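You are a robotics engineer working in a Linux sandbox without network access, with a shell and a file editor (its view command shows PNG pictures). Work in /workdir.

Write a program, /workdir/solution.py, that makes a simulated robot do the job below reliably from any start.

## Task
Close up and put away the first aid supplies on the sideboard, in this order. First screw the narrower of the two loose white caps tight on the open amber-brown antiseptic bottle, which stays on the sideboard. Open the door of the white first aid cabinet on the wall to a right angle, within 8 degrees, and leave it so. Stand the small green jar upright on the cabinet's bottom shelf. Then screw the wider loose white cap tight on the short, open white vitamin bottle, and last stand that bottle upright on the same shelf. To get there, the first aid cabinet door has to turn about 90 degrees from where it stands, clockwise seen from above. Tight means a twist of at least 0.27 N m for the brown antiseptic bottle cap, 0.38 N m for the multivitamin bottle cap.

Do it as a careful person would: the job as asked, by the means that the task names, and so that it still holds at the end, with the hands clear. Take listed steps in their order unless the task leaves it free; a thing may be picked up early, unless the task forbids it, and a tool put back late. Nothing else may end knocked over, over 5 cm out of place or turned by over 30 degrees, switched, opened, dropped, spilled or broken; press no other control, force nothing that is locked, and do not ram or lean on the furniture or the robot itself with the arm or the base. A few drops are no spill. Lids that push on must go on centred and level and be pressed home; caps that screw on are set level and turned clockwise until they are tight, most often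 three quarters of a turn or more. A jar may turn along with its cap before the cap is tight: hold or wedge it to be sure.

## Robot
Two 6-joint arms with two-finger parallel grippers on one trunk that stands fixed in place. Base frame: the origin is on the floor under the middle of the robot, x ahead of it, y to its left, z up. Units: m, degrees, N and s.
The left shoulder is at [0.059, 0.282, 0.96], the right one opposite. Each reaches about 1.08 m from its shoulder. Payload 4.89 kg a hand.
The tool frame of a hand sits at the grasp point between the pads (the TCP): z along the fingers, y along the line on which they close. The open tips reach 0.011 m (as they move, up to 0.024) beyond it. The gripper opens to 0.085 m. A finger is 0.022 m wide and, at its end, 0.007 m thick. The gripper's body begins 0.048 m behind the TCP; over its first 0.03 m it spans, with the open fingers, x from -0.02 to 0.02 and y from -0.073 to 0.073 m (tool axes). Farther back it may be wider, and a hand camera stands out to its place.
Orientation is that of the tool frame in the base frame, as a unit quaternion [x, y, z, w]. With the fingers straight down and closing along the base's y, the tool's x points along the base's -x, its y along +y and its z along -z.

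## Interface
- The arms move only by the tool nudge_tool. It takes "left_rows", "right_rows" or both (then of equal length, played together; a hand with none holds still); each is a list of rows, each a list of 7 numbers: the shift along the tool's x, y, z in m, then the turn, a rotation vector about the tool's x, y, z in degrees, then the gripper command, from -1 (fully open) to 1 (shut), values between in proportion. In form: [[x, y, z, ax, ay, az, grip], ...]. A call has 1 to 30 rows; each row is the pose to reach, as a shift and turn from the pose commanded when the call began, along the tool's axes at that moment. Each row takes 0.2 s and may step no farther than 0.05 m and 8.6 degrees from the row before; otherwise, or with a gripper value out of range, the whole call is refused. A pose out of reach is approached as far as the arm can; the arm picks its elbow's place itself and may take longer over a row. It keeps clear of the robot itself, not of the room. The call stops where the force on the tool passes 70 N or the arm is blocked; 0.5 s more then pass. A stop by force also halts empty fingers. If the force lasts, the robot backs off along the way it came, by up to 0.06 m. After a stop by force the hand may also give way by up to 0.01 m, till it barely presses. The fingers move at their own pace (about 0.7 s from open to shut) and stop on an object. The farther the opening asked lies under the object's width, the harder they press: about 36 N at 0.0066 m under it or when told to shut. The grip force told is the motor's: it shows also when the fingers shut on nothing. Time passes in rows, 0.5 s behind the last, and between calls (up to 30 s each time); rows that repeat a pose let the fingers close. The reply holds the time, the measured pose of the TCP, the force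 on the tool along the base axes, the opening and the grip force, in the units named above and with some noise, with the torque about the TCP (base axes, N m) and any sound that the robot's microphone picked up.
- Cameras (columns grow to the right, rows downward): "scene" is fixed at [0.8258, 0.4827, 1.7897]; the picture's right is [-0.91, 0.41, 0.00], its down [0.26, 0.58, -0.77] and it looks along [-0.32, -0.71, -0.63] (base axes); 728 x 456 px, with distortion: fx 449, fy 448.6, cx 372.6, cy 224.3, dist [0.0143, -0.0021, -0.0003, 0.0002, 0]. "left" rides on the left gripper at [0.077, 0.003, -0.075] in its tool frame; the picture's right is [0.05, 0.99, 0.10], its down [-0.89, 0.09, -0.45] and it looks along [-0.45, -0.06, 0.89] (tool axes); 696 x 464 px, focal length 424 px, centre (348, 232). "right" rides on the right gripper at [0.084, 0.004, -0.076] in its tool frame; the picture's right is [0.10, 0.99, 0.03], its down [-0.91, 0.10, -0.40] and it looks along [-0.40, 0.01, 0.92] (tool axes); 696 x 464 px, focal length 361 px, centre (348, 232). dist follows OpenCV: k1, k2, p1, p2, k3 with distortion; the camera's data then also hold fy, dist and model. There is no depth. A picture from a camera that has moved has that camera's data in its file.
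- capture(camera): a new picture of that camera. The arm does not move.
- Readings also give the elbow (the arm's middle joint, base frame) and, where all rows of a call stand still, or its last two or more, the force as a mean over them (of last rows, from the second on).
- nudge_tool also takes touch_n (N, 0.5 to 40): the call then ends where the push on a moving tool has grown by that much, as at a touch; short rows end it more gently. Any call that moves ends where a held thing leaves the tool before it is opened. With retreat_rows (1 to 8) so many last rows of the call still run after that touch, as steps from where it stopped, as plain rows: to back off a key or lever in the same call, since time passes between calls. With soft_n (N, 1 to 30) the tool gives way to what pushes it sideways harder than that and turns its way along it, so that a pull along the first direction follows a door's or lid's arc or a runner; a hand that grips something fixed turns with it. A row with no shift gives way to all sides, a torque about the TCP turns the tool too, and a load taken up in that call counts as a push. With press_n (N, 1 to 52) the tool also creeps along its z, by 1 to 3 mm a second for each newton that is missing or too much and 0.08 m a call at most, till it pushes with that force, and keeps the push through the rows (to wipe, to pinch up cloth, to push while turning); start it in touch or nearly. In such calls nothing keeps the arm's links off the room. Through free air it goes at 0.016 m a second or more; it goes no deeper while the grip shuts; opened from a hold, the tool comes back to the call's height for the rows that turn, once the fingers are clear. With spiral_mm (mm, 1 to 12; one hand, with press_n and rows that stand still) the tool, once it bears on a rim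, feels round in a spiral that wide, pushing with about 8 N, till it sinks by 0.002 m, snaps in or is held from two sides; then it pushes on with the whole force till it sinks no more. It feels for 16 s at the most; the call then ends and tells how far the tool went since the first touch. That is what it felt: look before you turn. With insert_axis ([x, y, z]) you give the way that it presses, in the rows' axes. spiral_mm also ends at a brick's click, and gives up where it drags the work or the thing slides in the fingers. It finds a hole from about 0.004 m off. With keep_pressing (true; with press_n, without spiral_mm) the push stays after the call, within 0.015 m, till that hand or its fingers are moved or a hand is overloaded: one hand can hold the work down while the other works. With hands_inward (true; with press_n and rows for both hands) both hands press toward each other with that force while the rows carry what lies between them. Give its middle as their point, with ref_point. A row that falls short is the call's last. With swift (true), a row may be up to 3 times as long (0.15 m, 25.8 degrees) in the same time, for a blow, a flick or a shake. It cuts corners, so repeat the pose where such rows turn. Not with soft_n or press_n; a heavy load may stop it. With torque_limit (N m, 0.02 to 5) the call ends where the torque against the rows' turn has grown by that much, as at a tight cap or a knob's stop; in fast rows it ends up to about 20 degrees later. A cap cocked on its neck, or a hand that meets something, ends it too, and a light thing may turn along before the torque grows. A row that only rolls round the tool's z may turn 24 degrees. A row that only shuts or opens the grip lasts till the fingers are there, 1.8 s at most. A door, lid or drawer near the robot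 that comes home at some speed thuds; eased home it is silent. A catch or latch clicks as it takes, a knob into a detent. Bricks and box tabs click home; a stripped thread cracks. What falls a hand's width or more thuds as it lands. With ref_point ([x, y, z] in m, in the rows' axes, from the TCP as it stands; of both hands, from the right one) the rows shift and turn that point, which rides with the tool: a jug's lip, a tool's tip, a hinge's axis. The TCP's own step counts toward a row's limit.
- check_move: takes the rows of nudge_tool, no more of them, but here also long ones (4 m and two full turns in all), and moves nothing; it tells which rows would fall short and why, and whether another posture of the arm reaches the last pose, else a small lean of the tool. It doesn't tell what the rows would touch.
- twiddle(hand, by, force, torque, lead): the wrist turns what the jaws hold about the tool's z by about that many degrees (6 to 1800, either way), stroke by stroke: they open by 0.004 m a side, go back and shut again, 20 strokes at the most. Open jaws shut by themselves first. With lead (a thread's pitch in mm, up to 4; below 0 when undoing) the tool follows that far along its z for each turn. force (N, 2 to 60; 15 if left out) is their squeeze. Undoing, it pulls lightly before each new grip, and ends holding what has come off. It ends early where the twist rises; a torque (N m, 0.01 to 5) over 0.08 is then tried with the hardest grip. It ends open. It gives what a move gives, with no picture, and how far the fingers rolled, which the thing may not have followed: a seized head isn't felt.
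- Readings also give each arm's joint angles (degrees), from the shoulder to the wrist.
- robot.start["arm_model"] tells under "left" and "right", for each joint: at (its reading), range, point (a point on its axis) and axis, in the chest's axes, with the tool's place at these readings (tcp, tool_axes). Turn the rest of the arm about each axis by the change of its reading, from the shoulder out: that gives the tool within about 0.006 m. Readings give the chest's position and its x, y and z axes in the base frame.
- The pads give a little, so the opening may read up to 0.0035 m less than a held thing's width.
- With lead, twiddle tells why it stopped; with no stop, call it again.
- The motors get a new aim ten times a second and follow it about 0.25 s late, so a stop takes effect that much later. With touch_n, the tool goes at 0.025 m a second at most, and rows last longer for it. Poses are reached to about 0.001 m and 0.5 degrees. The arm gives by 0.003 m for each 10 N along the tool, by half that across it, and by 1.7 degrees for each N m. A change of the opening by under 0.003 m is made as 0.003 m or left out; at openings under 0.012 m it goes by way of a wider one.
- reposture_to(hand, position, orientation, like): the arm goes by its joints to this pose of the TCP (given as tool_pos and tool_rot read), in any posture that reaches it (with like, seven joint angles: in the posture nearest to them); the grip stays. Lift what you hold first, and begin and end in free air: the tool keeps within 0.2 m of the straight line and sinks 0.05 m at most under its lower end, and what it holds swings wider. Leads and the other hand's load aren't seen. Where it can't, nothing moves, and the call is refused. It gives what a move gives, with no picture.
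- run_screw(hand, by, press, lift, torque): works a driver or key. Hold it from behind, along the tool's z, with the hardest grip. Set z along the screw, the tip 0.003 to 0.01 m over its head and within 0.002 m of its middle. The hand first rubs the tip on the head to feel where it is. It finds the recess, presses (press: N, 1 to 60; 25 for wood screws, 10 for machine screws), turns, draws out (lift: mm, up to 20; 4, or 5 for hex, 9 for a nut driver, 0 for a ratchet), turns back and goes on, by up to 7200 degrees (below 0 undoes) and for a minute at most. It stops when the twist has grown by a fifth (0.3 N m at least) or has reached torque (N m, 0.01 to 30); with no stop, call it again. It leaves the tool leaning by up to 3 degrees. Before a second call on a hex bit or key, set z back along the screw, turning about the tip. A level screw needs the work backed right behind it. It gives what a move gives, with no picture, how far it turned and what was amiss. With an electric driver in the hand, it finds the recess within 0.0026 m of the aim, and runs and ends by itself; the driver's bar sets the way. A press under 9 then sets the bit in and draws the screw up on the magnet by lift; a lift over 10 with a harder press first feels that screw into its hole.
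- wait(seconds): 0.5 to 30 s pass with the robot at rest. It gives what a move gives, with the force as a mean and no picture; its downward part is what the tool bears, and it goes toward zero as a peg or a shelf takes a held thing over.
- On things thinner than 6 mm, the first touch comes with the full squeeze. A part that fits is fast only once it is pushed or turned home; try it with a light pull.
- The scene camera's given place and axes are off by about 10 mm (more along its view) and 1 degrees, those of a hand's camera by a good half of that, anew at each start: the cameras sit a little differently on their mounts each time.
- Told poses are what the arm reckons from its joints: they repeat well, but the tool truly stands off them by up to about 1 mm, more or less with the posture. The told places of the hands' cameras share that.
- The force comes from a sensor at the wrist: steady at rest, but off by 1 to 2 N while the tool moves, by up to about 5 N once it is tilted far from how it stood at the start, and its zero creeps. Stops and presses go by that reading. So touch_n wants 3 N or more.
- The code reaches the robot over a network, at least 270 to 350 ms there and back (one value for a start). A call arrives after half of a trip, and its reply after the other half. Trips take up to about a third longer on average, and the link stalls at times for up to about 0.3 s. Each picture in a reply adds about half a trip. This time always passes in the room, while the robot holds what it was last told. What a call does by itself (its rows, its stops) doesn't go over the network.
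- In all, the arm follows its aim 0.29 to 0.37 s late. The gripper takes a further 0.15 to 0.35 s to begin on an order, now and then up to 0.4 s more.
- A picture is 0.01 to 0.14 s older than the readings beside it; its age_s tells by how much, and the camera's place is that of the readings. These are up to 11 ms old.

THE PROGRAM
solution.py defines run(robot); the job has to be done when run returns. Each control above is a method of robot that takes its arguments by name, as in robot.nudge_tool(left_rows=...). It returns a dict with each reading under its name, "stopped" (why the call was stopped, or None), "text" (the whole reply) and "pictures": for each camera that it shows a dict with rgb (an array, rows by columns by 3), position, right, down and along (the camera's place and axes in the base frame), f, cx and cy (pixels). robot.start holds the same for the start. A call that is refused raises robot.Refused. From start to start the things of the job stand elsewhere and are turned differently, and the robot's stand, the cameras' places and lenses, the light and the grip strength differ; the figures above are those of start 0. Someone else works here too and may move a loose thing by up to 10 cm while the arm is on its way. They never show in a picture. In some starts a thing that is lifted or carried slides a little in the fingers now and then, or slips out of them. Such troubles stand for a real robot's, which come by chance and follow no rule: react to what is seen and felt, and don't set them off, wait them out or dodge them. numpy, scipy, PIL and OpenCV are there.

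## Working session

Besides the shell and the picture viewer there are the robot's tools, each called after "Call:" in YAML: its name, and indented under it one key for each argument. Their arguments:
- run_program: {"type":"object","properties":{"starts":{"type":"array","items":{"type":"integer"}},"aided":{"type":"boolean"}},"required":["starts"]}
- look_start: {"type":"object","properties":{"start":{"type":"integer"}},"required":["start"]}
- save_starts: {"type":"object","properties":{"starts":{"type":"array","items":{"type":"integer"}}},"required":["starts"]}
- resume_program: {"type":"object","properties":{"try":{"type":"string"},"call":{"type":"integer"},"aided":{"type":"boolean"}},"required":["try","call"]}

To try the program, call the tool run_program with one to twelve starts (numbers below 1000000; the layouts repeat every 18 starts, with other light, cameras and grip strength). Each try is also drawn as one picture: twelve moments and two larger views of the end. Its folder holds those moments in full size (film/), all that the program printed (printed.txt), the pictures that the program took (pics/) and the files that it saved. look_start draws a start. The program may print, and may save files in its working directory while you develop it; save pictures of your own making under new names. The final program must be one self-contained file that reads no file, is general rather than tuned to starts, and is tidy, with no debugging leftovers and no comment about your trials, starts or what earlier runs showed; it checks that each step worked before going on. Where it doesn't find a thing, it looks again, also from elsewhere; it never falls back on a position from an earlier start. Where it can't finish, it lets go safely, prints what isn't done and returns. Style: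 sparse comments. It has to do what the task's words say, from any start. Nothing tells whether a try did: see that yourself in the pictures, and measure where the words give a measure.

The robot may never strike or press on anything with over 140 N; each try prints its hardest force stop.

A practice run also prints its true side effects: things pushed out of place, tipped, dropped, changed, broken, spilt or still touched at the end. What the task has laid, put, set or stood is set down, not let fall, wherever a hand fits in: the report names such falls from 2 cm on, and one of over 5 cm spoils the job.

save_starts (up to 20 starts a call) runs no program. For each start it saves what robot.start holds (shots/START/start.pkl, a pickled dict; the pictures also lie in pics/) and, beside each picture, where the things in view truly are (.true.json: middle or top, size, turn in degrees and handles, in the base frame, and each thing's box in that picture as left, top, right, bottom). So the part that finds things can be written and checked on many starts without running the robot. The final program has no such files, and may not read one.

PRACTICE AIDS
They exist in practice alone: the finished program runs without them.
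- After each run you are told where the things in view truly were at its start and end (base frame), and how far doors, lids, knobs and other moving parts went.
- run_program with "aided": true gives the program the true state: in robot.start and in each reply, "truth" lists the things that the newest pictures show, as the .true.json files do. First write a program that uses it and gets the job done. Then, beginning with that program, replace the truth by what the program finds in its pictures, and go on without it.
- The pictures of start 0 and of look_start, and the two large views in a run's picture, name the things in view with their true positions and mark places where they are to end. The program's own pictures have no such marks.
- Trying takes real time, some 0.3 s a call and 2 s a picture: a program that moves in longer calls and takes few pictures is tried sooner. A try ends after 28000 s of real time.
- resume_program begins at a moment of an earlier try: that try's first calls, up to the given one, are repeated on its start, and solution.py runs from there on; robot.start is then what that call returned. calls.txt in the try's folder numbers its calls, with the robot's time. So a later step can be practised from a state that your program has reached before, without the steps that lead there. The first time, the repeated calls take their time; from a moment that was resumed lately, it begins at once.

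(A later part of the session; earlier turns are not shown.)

View /workdir/view/scene0.png

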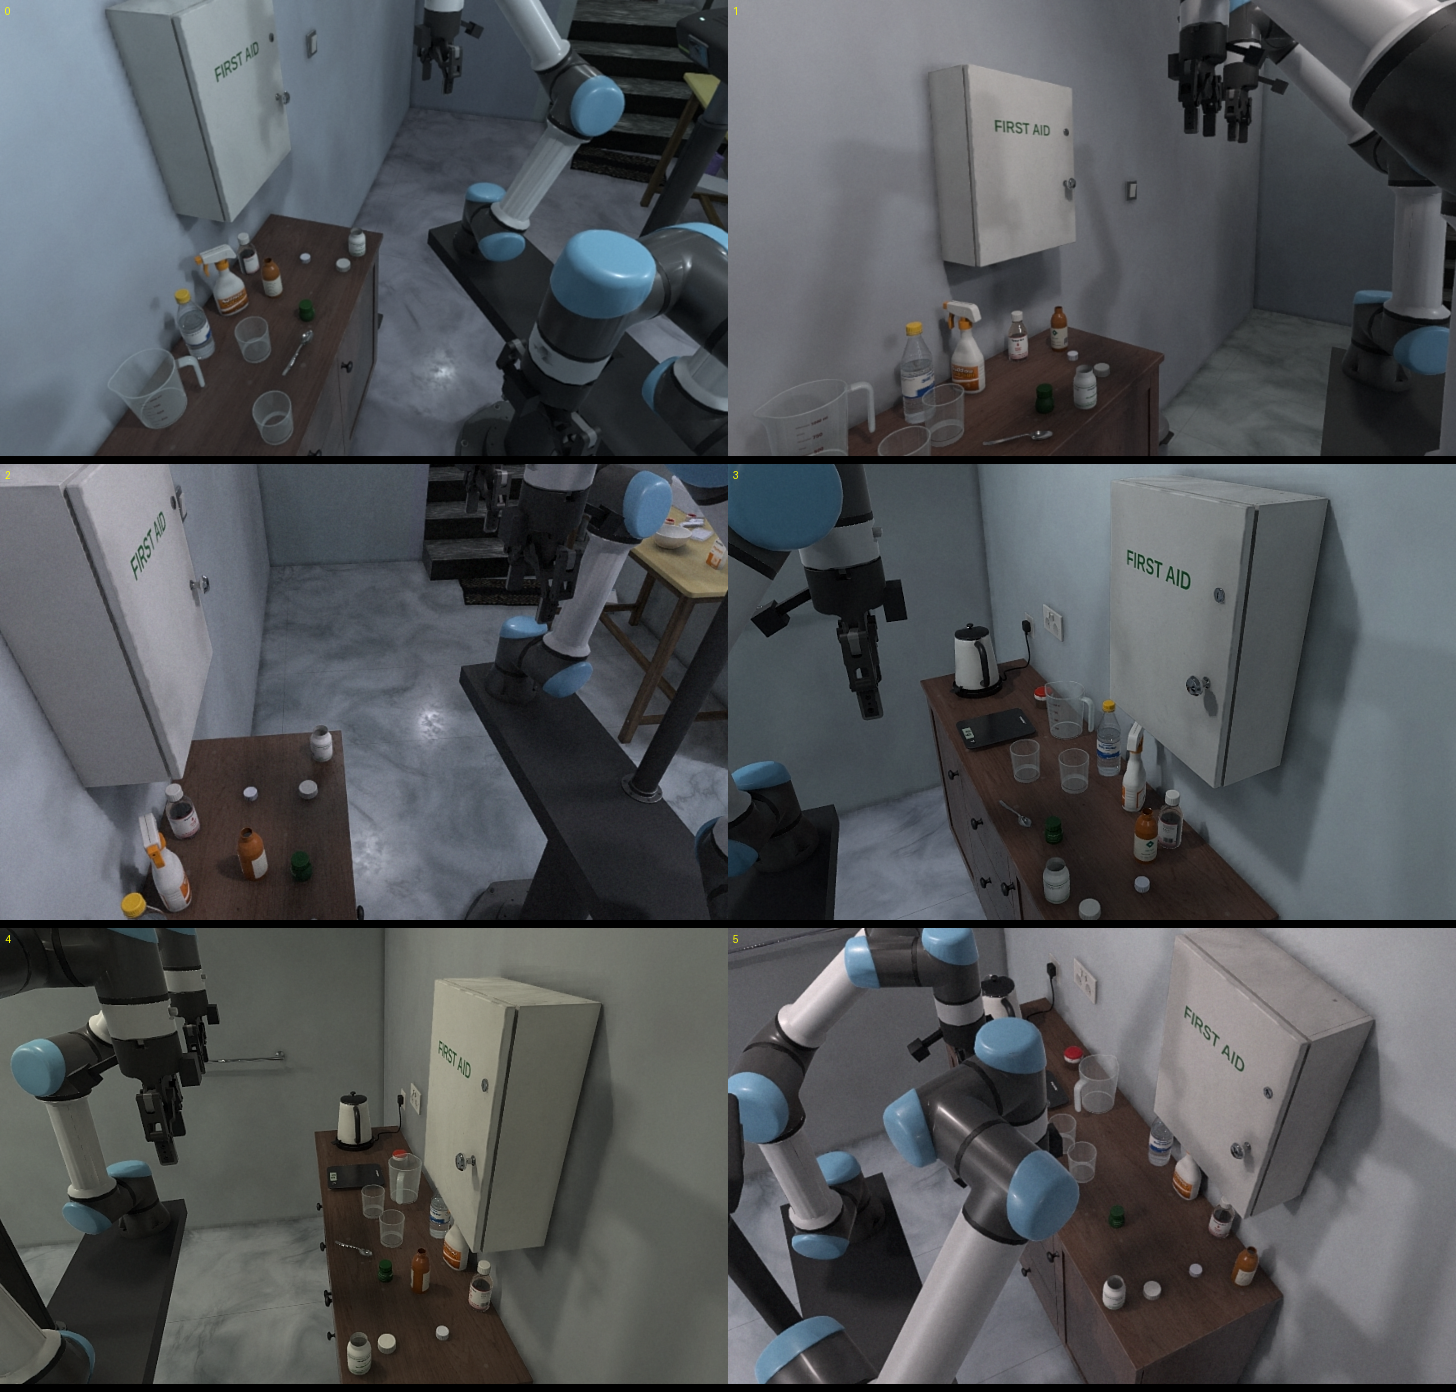

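View /workdir/view/scene1.png

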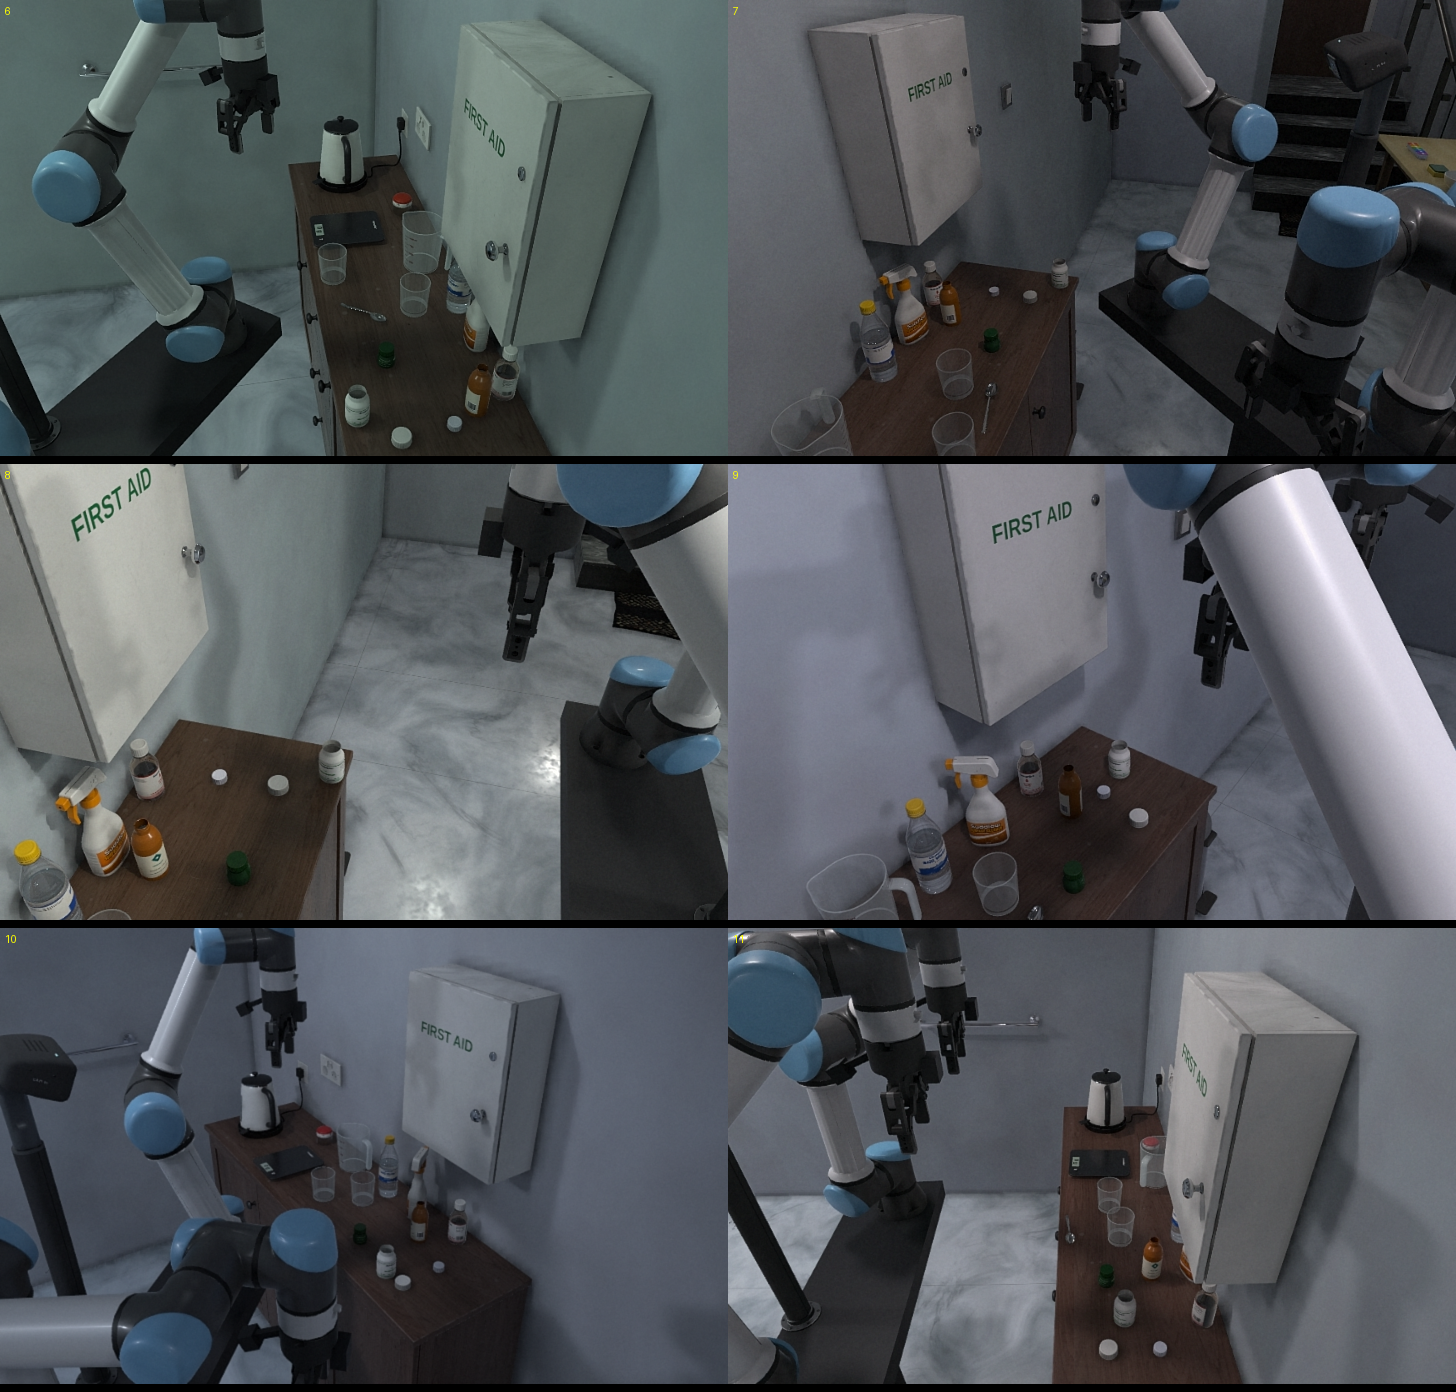

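View /workdir/view/scene2.png

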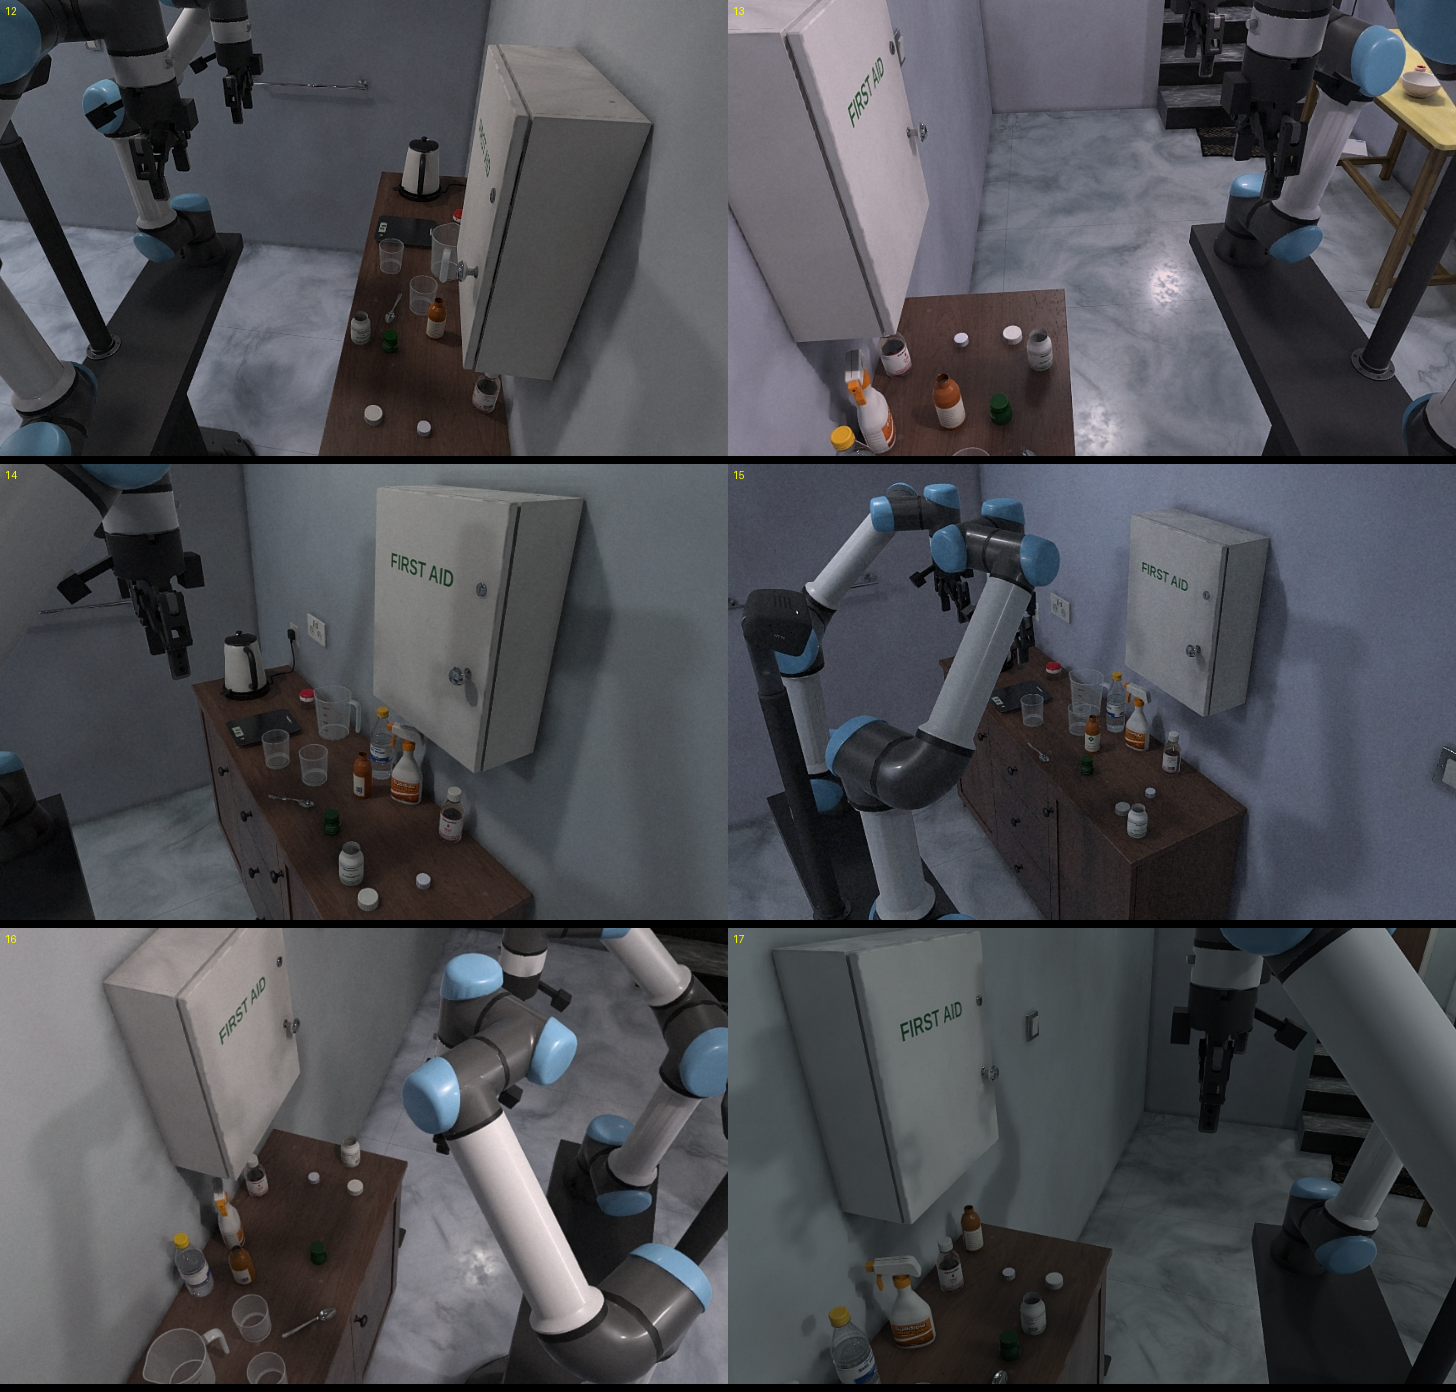

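View /workdir/view/right0.png

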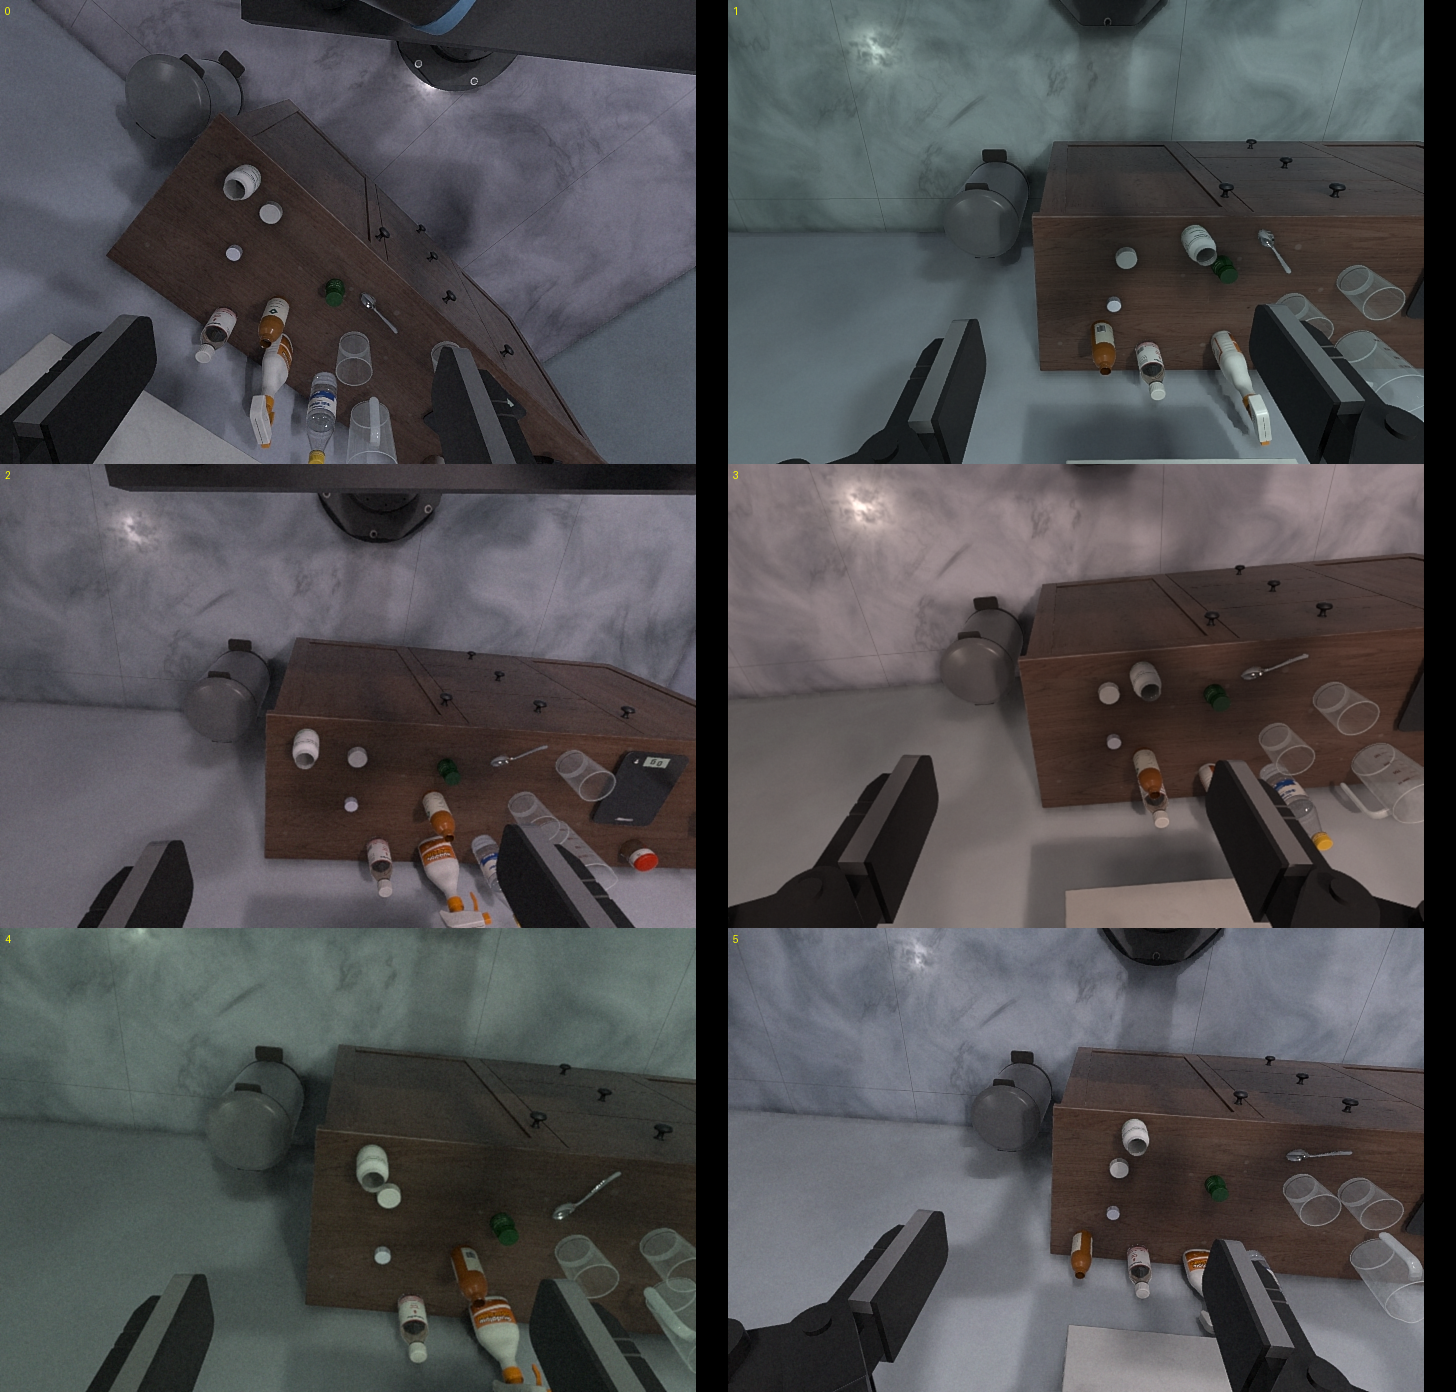

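Call:
look_start:
  start: 3

```text
clock: 0.0
left_tool_pos: [0.3355, 0.1948, 1.4473]
left_tool_rot: [0.0, 1.0, 0.0, 0.0]
left_force: [0.0, 0.0, 0.0]
left_torque: [0.0, 0.0, 0.0]
left_width: 0.0852
left_finger_force: 0.0
left_joint angles: [17.1, -2.3, 0.0, 41.3, 39.0, 90.0, 17.1]
left_elbow: [0.042, 0.4179, 1.3849]
right_tool_pos: [0.3753, -0.1, 1.4186]
right_tool_rot: [0.001, 1.0, 0.0, 0.0]
right_force: [0.0, 0.0, 0.0]
right_torque: [0.0, 0.0, 0.0]
right_width: 0.0852
right_finger_force: 0.1
right_joint angles: [28.1, 7.3, 0.0, 37.3, 44.6, 90.0, 28.1]
right_elbow: [0.1041, -0.389, 1.3821]
chest position: [-0.0001, -0.0001, 0.9602]
chest axes: [[1.0, -0.0001, 0.0], [0.0001, 1.0, 0.0], [0.0, 0.0, 1.0]]
pictures: runs/002_start3/pics/000_scene.png, runs/002_start3/pics/000_right.png, runs/002_start3/pics/000_left.png
```

View /workdir/view/left1.png

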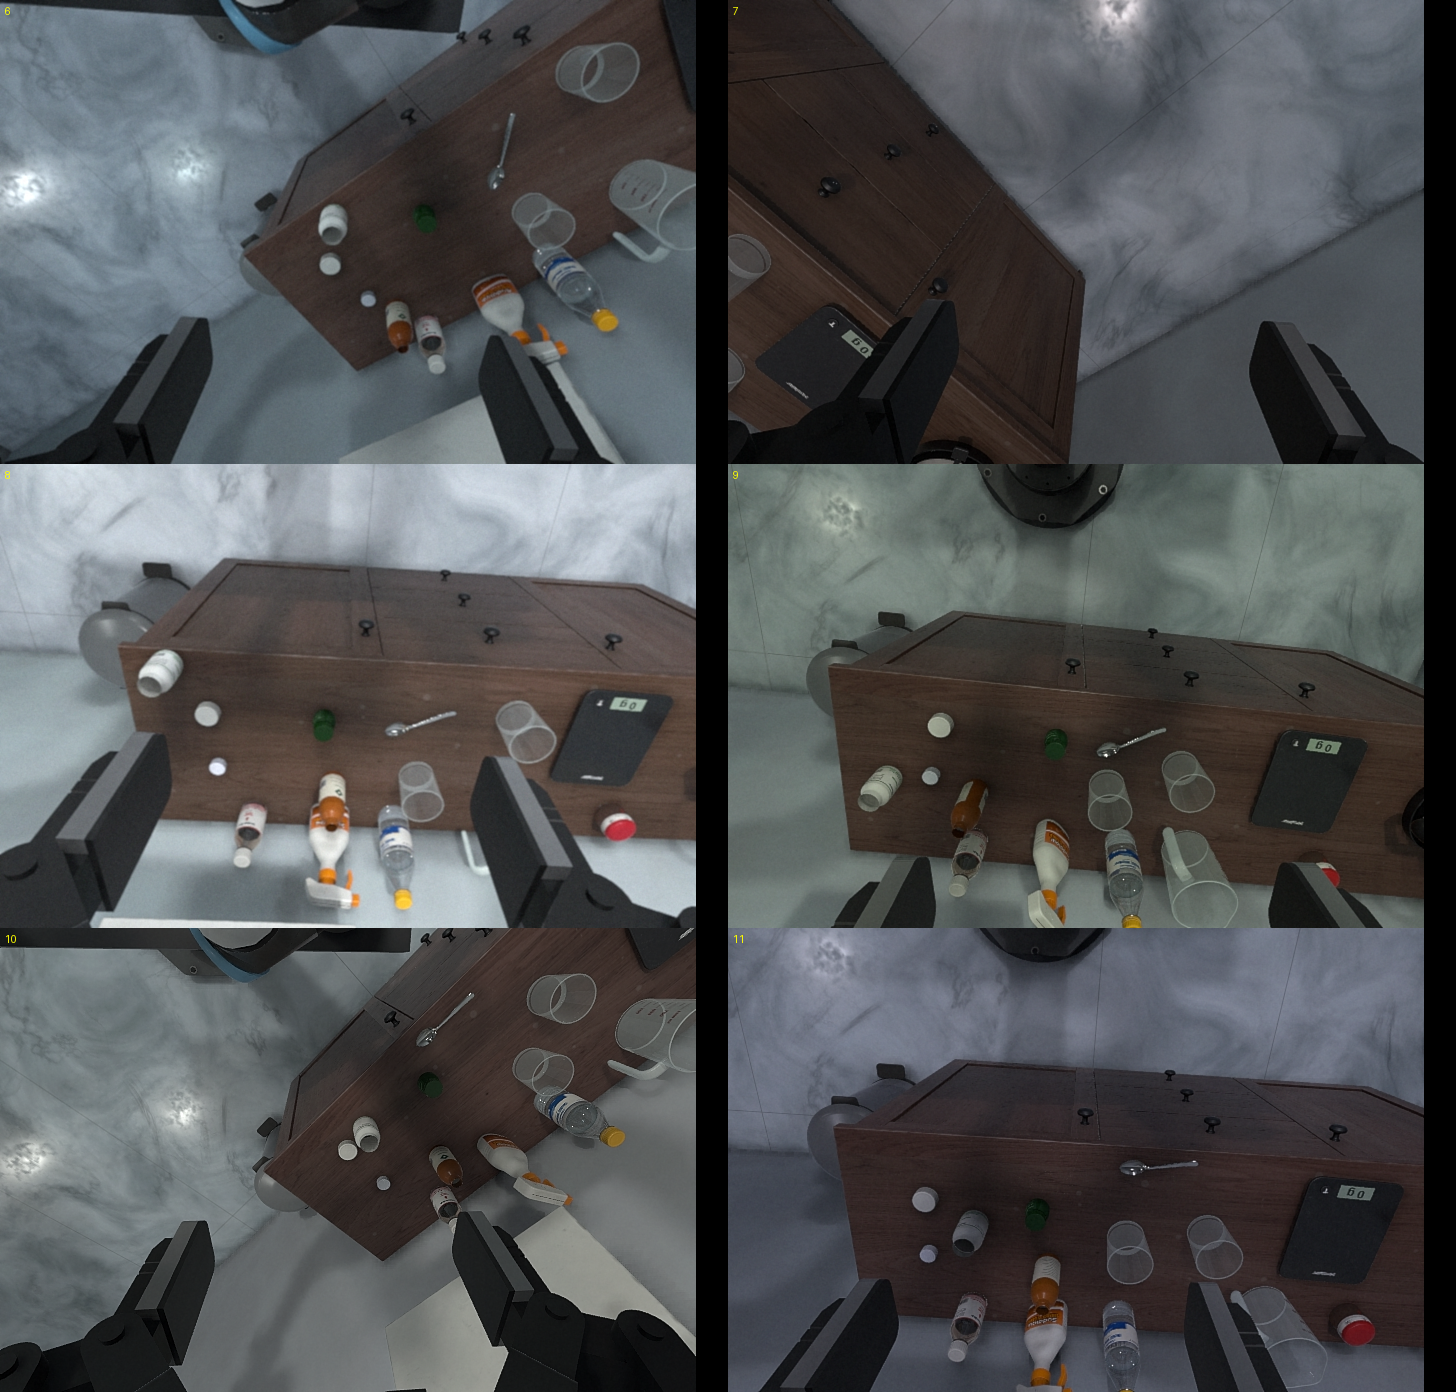

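View /workdir/runs/002_start3/pics/000_scene.png

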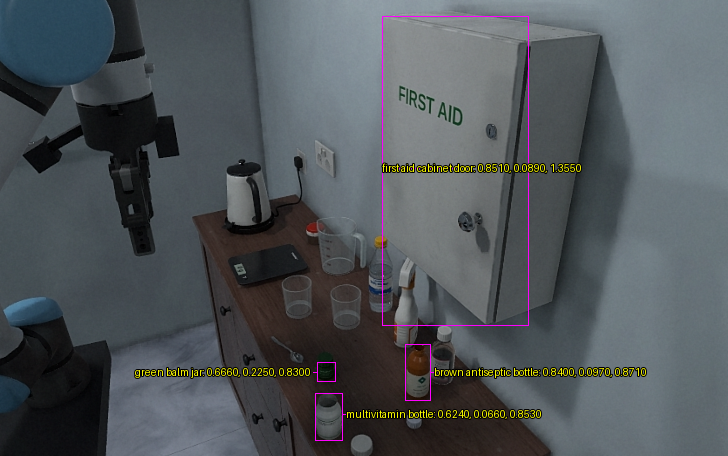

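```bash
cd /workdir; cat > dev/summ2.py <<'E'
import json,pickle,numpy as np,sys,glob
np.set_printoptions(precision=3,suppress=True,linewidth=200)
for s in range(18):
    T={t['name']:t for t in json.load(open(f'shots/{s}/pics/000_scene.true.json'))['things']}
    d=T['first aid cabinet door']
    v=np.array(d['handles'][0])-d['pivot']; c=np.array(d['centre'])-d['pivot']
    a=np.arctan2(v[1],v[0]); 
    yaw=a+np.pi/2+np.radians(6.9)
    R=np.array([[np.cos(yaw),-np.sin(yaw),0],[np.sin(yaw),np.cos(yaw),0],[0,0,1]])
    o=np.array(d['pivot'])*[1,1,0]+[0,0,T['green balm jar']['foot_top_z'][0]]
    f=lambda p:(R.T@(np.array(p)-o))
    print(s,round(np.degrees(yaw),1),'c',f(d['centre']),'h',f(d['handles'][0]),'brown',f(T['brown antiseptic bottle']['centre'])[:2],'jar',f(T['green balm jar']['centre'])[:2],'vit',f(T['multivitamin bottle']['centre'])[:2],'L',f([.06,.42,.96]),'R',f([.06,-.42,.96])[:2])
E
python3 dev/summ2.py; ls runs runs/*
```

```text
0 -36.0 c [-0.   -0.18  0.55] h [-0.038 -0.312  0.504] brown [-0.029 -0.079] jar [-0.153 -0.016] vit [-0.223 -0.305] L [-1.091  0.254  0.16 ] R [-0.597 -0.426]
1 -0.6 c [-0.    -0.18   0.549] h [-0.038 -0.311  0.504] brown [-0.    -0.281] jar [-0.162 -0.025] vit [-0.23  -0.088] L [-0.819  0.238  0.154] R [-0.81  -0.602]
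2 -3.4 c [-0.    -0.179  0.549] h [-0.038 -0.312  0.504] brown [-0.072 -0.022] jar [-0.165 -0.004] vit [-0.231 -0.329] L [-0.852  0.316  0.164] R [-0.803 -0.522]
3 9.3 c [-0.   -0.18  0.55] h [-0.038 -0.312  0.504] brown [-0.01  -0.171] jar [-0.161 -0.016] vit [-0.228 -0.166] L [-0.727  0.274  0.155] R [-0.863 -0.555]
4 -2.7 c [ 0.    -0.179  0.549] h [-0.038 -0.311  0.504] brown [-0.034 -0.119] jar [-0.117 -0.06 ] vit [-0.24  -0.316] L [-0.842  0.352  0.165] R [-0.803 -0.487]
5 3.8 c [ 0.    -0.179  0.55 ] h [-0.038 -0.311  0.505] brown [ 0.065 -0.347] jar [-0.114 -0.047] vit [-0.241 -0.241] L [-0.714  0.296  0.167] R [-0.77  -0.542]
6 42.3 c [-0.   -0.18  0.55] h [-0.038 -0.312  0.504] brown [ 0.025 -0.237] jar [-0.133 -0.06 ] vit [-0.238 -0.202] L [-0.526  0.135  0.153] R [-1.091 -0.486]
7 -46.4 c [ 0.    -0.18   0.549] h [-0.038 -0.311  0.504] brown [ 0.019 -0.123] jar [-0.132 -0.04 ] vit [-0.238 -0.36 ] L [-1.141  0.25   0.159] R [-0.533 -0.329]
8 4.2 c [-0.    -0.179  0.55 ] h [-0.038 -0.311  0.504] brown [ 0.009 -0.04 ] jar [-0.144 -0.057] vit [-0.257 -0.331] L [-0.803  0.277  0.155] R [-0.864 -0.561]
9 -2.7 c [ 0.   -0.18  0.55] h [-0.038 -0.311  0.504] brown [-0.046 -0.155] jar [-0.17   0.001] vit [-0.064 -0.327] L [-0.768  0.336  0.162] R [-0.729 -0.503]
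10 47.6 c [ 0.    -0.18   0.549] h [-0.038 -0.312  0.504] brown [-0.009 -0.113] jar [-0.159 -0.017] vit [-0.187 -0.179] L [-0.53   0.108  0.152] R [-1.151 -0.458]
11 -1.2 c [-0.   -0.18  0.55] h [-0.038 -0.312  0.504] brown [-0.013 -0.042] jar [-0.138 -0.061] vit [-0.105 -0.18 ] L [-0.765  0.3    0.167] R [-0.748 -0.54 ]
12 -3.9 c [ 0.   -0.18  0.55] h [-0.038 -0.312  0.504] brown [-0.021  0.014] jar [-0.143 -0.048] vit [-0.226 -0.02 ] L [-0.807  0.3    0.161] R [-0.75  -0.538]
13 -1.0 c [ 0.    -0.18   0.549] h [-0.038 -0.312  0.504] brown [-0.035 -0.063] jar [-0.13  -0.059] vit [-0.215 -0.188] L [-0.8    0.326  0.155] R [-0.785 -0.513]
14 -4.1 c [-0.    -0.18   0.549] h [-0.038 -0.312  0.504] brown [-0.004  0.036] jar [-0.142 -0.042] vit [-0.177 -0.192] L [-0.796  0.332  0.164] R [-0.736 -0.506]
15 -1.5 c [-0.   -0.18  0.55] h [-0.038 -0.312  0.504] brown [-0.074  0.06 ] jar [-0.156 -0.027] vit [-0.202 -0.333] L [-0.843  0.287  0.154] R [-0.821 -0.553]
16 4.9 c [-0.   -0.18  0.55] h [-0.038 -0.312  0.504] brown [0.013 0.055] jar [-0.145 -0.045] vit [-0.131 -0.373] L [-0.723  0.365  0.165] R [-0.795 -0.472]
17 -3.0 c [-0.001 -0.179  0.55 ] h [-0.038 -0.311  0.504] brown [ 0.071 -0.322] jar [-0.154 -0.025] vit [-0.177 -0.106] L [-0.818  0.324  0.156] R [-0.774 -0.514]
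runs:
002_start3

runs/002_start3:
pics
```

```bash
cd /workdir; cat > dev/kin0.py <<'E'
import numpy as np, pickle, time, cv2
from scipy.spatial.transform import Rotation as Rot
np.set_printoptions(precision=4,suppress=True,linewidth=200)
A2,A3,D4,D5,D6=0.425,0.392,0.134,0.1,0.242
LO=np.radians([-170,-95,2,-66,-170,-175]);HI=np.radians([170,112,164,273,170,175])
SG={'left':1,'right':-1}
def unit(v):
    v=np.asarray(v,float);return v/np.linalg.norm(v)
def fk(h,q):
    s=SG[h];B=np.array([.06,.42*s,.96]);psi=-s*q[0]
    er=np.array([np.cos(psi),np.sin(psi),0]);el=s*np.array([-np.sin(psi),np.cos(psi),0]);ez=np.array([0,0,1.])
    w1=B+A2*(np.sin(q[1])*er+np.cos(q[1])*ez)+A3*(np.sin(q[1]+q[2])*er+np.cos(q[1]+q[2])*ez)
    ph=q[1]+q[2]-q[3];a5=np.cos(ph)*er-np.sin(ph)*ez;n=-np.sin(ph)*er-np.cos(ph)*ez
    z=-np.cos(q[4])*el+np.sin(q[4])*n
    p=w1-D4*el+D5*a5+D6*z
    x=-a5*np.cos(q[5])+s*np.cross(z,a5)*np.sin(q[5])
    return p,np.c_[x,np.cross(z,x),z]
def ik(h,p,R,wr=1,sh=1):
    s=SG[h];B=np.array([.06,.42*s,.96]);z=R[:,2];w=p-D6*z-B
    r=np.hypot(w[0],w[1])
    if r<D4: return None
    psi=np.arctan2(w[1],w[0])+(s*np.arcsin(D4/r) if sh>0 else np.pi-s*np.arcsin(D4/r))
    er=np.array([np.cos(psi),np.sin(psi),0]);el=s*np.array([-np.sin(psi),np.cos(psi),0]);ez=np.array([0,0,1.])
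    q5=wr*np.arccos(np.clip(-z@el,-1,1));ph=np.arctan2(-wr*z@er,-wr*z[2])
    a5=np.cos(ph)*er-np.sin(ph)*ez;u=w-D5*a5;a,b=u@er,u[2]
    c=(a*a+b*b-A2**2-A3**2)/(2*A2*A3)
    if abs(c)>1: return None
    q3=np.arccos(c);q2=np.arctan2(a,b)-np.arctan2(A3*np.sin(q3),A2+A3*c)
    q6=np.arctan2(s*np.cross(z,a5)@R[:,0],-a5@R[:,0])
    q=np.array([-s*psi,q2,q3,q2+q3-ph,q5,q6]);m=(LO+HI)/2
    q=(q-m+np.pi)%(2*np.pi)-np.pi+m
    return q if np.all((q>=LO)&(q<=HI)) else None
def frame(z,xh):
    z=unit(z);x=unit(np.asarray(xh,float)-z*(z@np.asarray(xh,float)));return np.c_[x,np.cross(z,x),z]
def Rz(d): return Rot.from_euler('z',d,degrees=True).as_matrix()
class Bot:
    def __init__(s,robot):
        s.r=robot;s.last=robot.start;s.grip={'left':-1,'right':-1};s.n=0;s.truth={};s.upd(robot.start);s.shots=[]
    def upd(s,o):
        if 'left_tool_pos' in o: s.last=o
        t=o.get('truth')
        if t:
            for x in (t['things'] if isinstance(t,dict) else t): s.truth[x['name']]=x
        return o
    def pose(s,h): return np.array(s.last[h+'_tool_pos']),Rot.from_quat(s.last[h+'_tool_rot']).as_matrix()
    def q(s,h): return np.radians(np.delete(s.last[h+'_joint angles'],2))
    def rows(s,h,wps,step=.04,turn=7,grip=None):
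        p0,R0=s.pose(h);p,R=p0,R0;rows=[]
        if grip is not None: s.grip[h]=grip
        for p1,R1 in wps:
            rv=Rot.from_matrix(R.T@R1).as_rotvec();n=int(max(np.linalg.norm(p1-p)/step,np.degrees(np.linalg.norm(rv))/turn))+1
            for k in range(1,n+1):
                pk=p+(p1-p)*k/n;Rk=R@Rot.from_rotvec(rv*k/n).as_matrix()
                rows.append([*map(float,R0.T@(pk-p0)),*map(float,Rot.from_matrix(R0.T@Rk).as_rotvec(degrees=True)),float(s.grip[h])])
            p,R=p1,R1
        return rows
    def path(s,h,wps,step=.04,turn=7,grip=None,**kw):
        rows=s.rows(h,wps,step,turn,grip)
        while rows:
            o=s.upd(s.r.nudge_tool(**{h+'_rows':rows[:30]},**kw))
            if o['stopped']: print('STOP',h,o['stopped']);return o
            if len(rows)<=30: break
            l=rows[29];Rl=Rot.from_rotvec(l[3:6],degrees=True)
            rows=[[*map(float,Rl.inv().apply(np.array(r[:3])-l[:3])),*map(float,(Rl.inv()*Rot.from_rotvec(r[3:6],degrees=True)).as_rotvec(degrees=True)),r[6]] for r in rows[30:]]
        return o
    def move(s,h,p,R=None,**kw):
        if R is None: R=s.pose(h)[1]
        return s.path(h,[(np.array(p,float),R)],**kw)
    def setgrip(s,h,g,n=3):
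        s.grip[h]=g;return s.upd(s.r.nudge_tool(**{h+'_rows':[[0,0,0,0,0,0,float(g)]]*n}))
    def repost(s,h,q):
        p,R=fk(h,q)
        return s.upd(s.r.reposture_to(hand=h,position=p.tolist(),orientation=Rot.from_matrix(R).as_quat().tolist(),like=np.insert(np.degrees(q),2,0).tolist()))
    def shot(s,cam,tag=''):
        o=s.upd(s.r.capture(camera=cam));pic=dict(o['pictures'][cam]);pic['cam']=cam;pic['tag']=tag
        pic['read']={k:v for k,v in s.last.items() if k not in('pictures','text')};pic['truth']=dict(s.truth)
        s.shots.append(pic);return pic
    def save(s): pickle.dump(s.shots,open('shots.pkl','wb'))
    def st(s,h,tag=''):
        l=s.last;print(tag,h,'t',l['clock'],'p',l[h+'_tool_pos'],'q',l[h+'_joint angles'],'F',l[h+'_force'],'T',l[h+'_torque'],'w',l[h+'_width'],l[h+'_finger_force'])
    def cab(s):
        d=s.truth['first aid cabinet door'];v=np.array(d['handles'][0])-d['pivot']
        yaw=np.degrees(np.arctan2(v[1],v[0]))+96.95+d['now']
        return np.array(d['pivot'])-[0,0,.55],Rz(yaw)
E
cat > dev/t1.py <<'E'
exec(open('dev/kin0.py').read())
for s in range(0,18,3):
    d=pickle.load(open(f'shots/{s}/start.pkl','rb'))
    for h in SG:
        q=np.radians(np.delete(d[h+'_joint angles'],2));p,R=fk(h,q)
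        R1=Rot.from_quat(d[h+'_tool_rot']).as_matrix();c=d['pictures'][h]
        print(p-d[h+'_tool_pos'],Rot.from_matrix(R.T@R1).as_rotvec(degrees=True),np.abs(ik(h,p,R)-q).max(),R1.T@(c['position']-d[h+'_tool_pos']),R1.T@c['along'])
rng=np.random.default_rng(0);bad=0
for i in range(500):
    q=rng.uniform(LO,HI);h=['left','right'][i%2];p,R=fk(h,q)
    bad+=not any(x is not None and np.abs(x-q).max()<1e-6 for x in [ik(h,p,R,a,b) for a in(1,-1) for b in (1,-1)])
print(bad)
E
python3 dev/t1.py
cat > dev/e1.py <<'E'
def run(robot):
    b=Bot(robot);O,C=b.cab();W=lambda *v:O+C@np.array(v,float)
    print(robot.start['truth']);t0=time.time()
    try:
        D=frame([0,0,-1],[-1,0,0])
        o=b.move('right',[.45,-.22,1.25],D);print(o['text']);print(o.keys(),time.time()-t0)
        b.move('left',[.45,.30,1.25],D)
        o=robot.capture(camera='left');print(o['text'],o.keys(),time.time()-t0)
        q=ik('left',np.array([.55,.12,1.28]),frame([.5,-1,-.0],[0,0,1]),-1);print(np.degrees(q))
        o=b.repost('left',q);print(o['text'],time.time()-t0)
        b.shot('scene')
        b.move('left',[.55,.10,1.36],frame([0,-1,.2],[0,0,1]));b.st('left')
        for a in (0,45,90,135,-45,-90,-135):
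            b.move('right',[.55,-.2,1.25],Rz(a)@D);b.setgrip('right',-1);b.st('right');b.shot('left',f'g{a}')
            if a==90:
                for g in (0,1):
                    b.setgrip('right',g);b.st('right');b.shot('left',f'g{a}');b.shot('right')
                b.setgrip('right',-1)
            if a==135: b.move('right',[.55,-.2,1.25],Rz(45)@D)
        print(time.time()-t0)
    finally: b.save()
E
cat dev/kin0.py dev/e1.py > solution.py; python3 - <<'E'
exec(open('/workdir/dev/kin0.py').read())
for p,z in (([.55,.12,1.28],[.5,-1,0]),([.55,.10,1.36],[0,-1,.2])):
  for w in (1,-1):
    q=ik('left',np.array(p),frame(z,[0,0,1]),w);print(None if q is None else np.degrees(q))
E
```

```text
[ 0.0003  0.0001 -0.    ] [-0.     -0.      0.1146] 2.220446049250313e-16 [ 0.0767  0.0032 -0.075 ] [-0.4524 -0.0626  0.8896]
[ 0.0003 -0.0002  0.0001] [-0.0306 -0.0194  0.    ] 4.440892098500626e-16 [ 0.0833  0.0044 -0.0764] [-0.4017  0.0129  0.9157]
[ 0.0002  0.0002 -0.    ] [-0. -0.  0.] 4.440892098500626e-16 [ 0.0761 -0.0049 -0.0735] [-0.4762  0.0404  0.8784]
[0.0002 0.0004 0.0001] [ 0.     -0.      0.1146] 4.440892098500626e-16 [ 0.0742 -0.0042 -0.0753] [-0.4948  0.0442  0.8679]
[-0.0001  0.     -0.0001] [-0.0514 -0.0858 -0.    ] 4.440892098500626e-16 [ 0.0855 -0.0051 -0.0774] [-0.4588  0.004   0.8885]
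[ 0.0002  0.0002 -0.    ] [ 0. -0. -0.] 2.220446049250313e-16 [ 0.0826  0.0018 -0.0798] [-0.3779 -0.0311  0.9253]
[-0.0002  0.0002  0.0001] [ 0.0472  0.0265 -0.0145] 2.3314683517128287e-15 [ 0.0767 -0.0036 -0.0755] [-0.3662 -0.0006  0.9306]
[-0.0002 -0.0003 -0.    ] [-0.0174  0.0161 -0.1   ] 3.0531133177191805e-16 [ 0.0798  0.0036 -0.0743] [-0.4669 -0.0051  0.8844]
[-0.0003 -0.0003  0.0002] [0.0511 0.079  0.0146] 1.1102230246251565e-16 [ 0.0799 -0.0023 -0.0753] [-0.4609 -0.0562  0.8857]
[ 0.0004  0.0002 -0.0002] [ 0.  -0.   0.1] 1.1102230246251565e-15 [ 0.0739  0.0019 -0.0746] [-0.4858 -0.0489  0.8727]
[0.0002 0.0002 0.0003] [-0.     -0.     -0.0146] 1.6653345369377348e-16 [ 0.0826  0.0016 -0.0763] [-0.4731 -0.0214  0.8807]
[ 0.0001  0.0002 -0.0002] [-0.0319 -0.0948  0.    ] 3.3306690738754696e-16 [ 0.0834  0.0058 -0.0767] [-0.4051 -0.0006  0.9142]
0
None
[ -7.7082  -3.3531  93.9776   0.6245 -18.8569   0.    ]
[ -6.064   24.3348  63.9103 -63.912   12.8143 -61.5561]
[ -6.064    2.2314 105.4167 135.491  -12.8143 118.4439]
```

```bash
cd /workdir; cat > dev/e1.py <<'E'
def run(robot):
    b=Bot(robot);O,C=b.cab();W=lambda *v:O+C@np.array(v,float)
    print(robot.start['truth']);t0=time.time()
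    try:
        D=frame([0,0,-1],[-1,0,0])
        o=b.move('right',[.5,-.28,1.25],D);print(o['text']);print(o.keys(),time.time()-t0)
        b.move('left',[.45,.30,1.25],D)
        o=robot.capture(camera='left');print(o['text'],o.keys(),time.time()-t0)
        q=ik('left',np.array([.48,.02,1.27]),frame([1,-.9,.6],[0,0,1]),-1);print(np.degrees(q))
        o=b.repost('left',q);print(o['text'],time.time()-t0)
        b.shot('scene')
        for a in (0,45,90,135,180,-45,-90):
            b.move('right',[.68,-.17,1.25],Rz(a-42)@D);b.setgrip('right',-1);b.st('right');b.shot('left',f'g{a}')
            if a==0:
                for g in (0,1):
                    b.setgrip('right',g);b.st('right');b.shot('left',f'g{a}');b.shot('right')
                b.setgrip('right',-1)
            if a==180: b.move('right',[.68,-.17,1.25],Rz(45)@D)
        print(time.time()-t0)
    finally: b.save()
E
cat dev/kin0.py dev/e1.py > solution.py; python3 - <<'E'
exec(open('/workdir/dev/kin0.py').read())
for p,z in (([.48,.02,1.27],[1,-.9,.6]),):
  for w in (1,-1):
    q=ik('left',np.array(p),frame(z,[0,0,1]),w);print(None if q is None else np.degrees(q))
E
```

```text
[  22.6883   15.1743  122.3585  252.8249   72.4319 -171.8828]
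[ 22.6883 -11.4517 118.4645  42.3049 -72.4319   8.1172]
```

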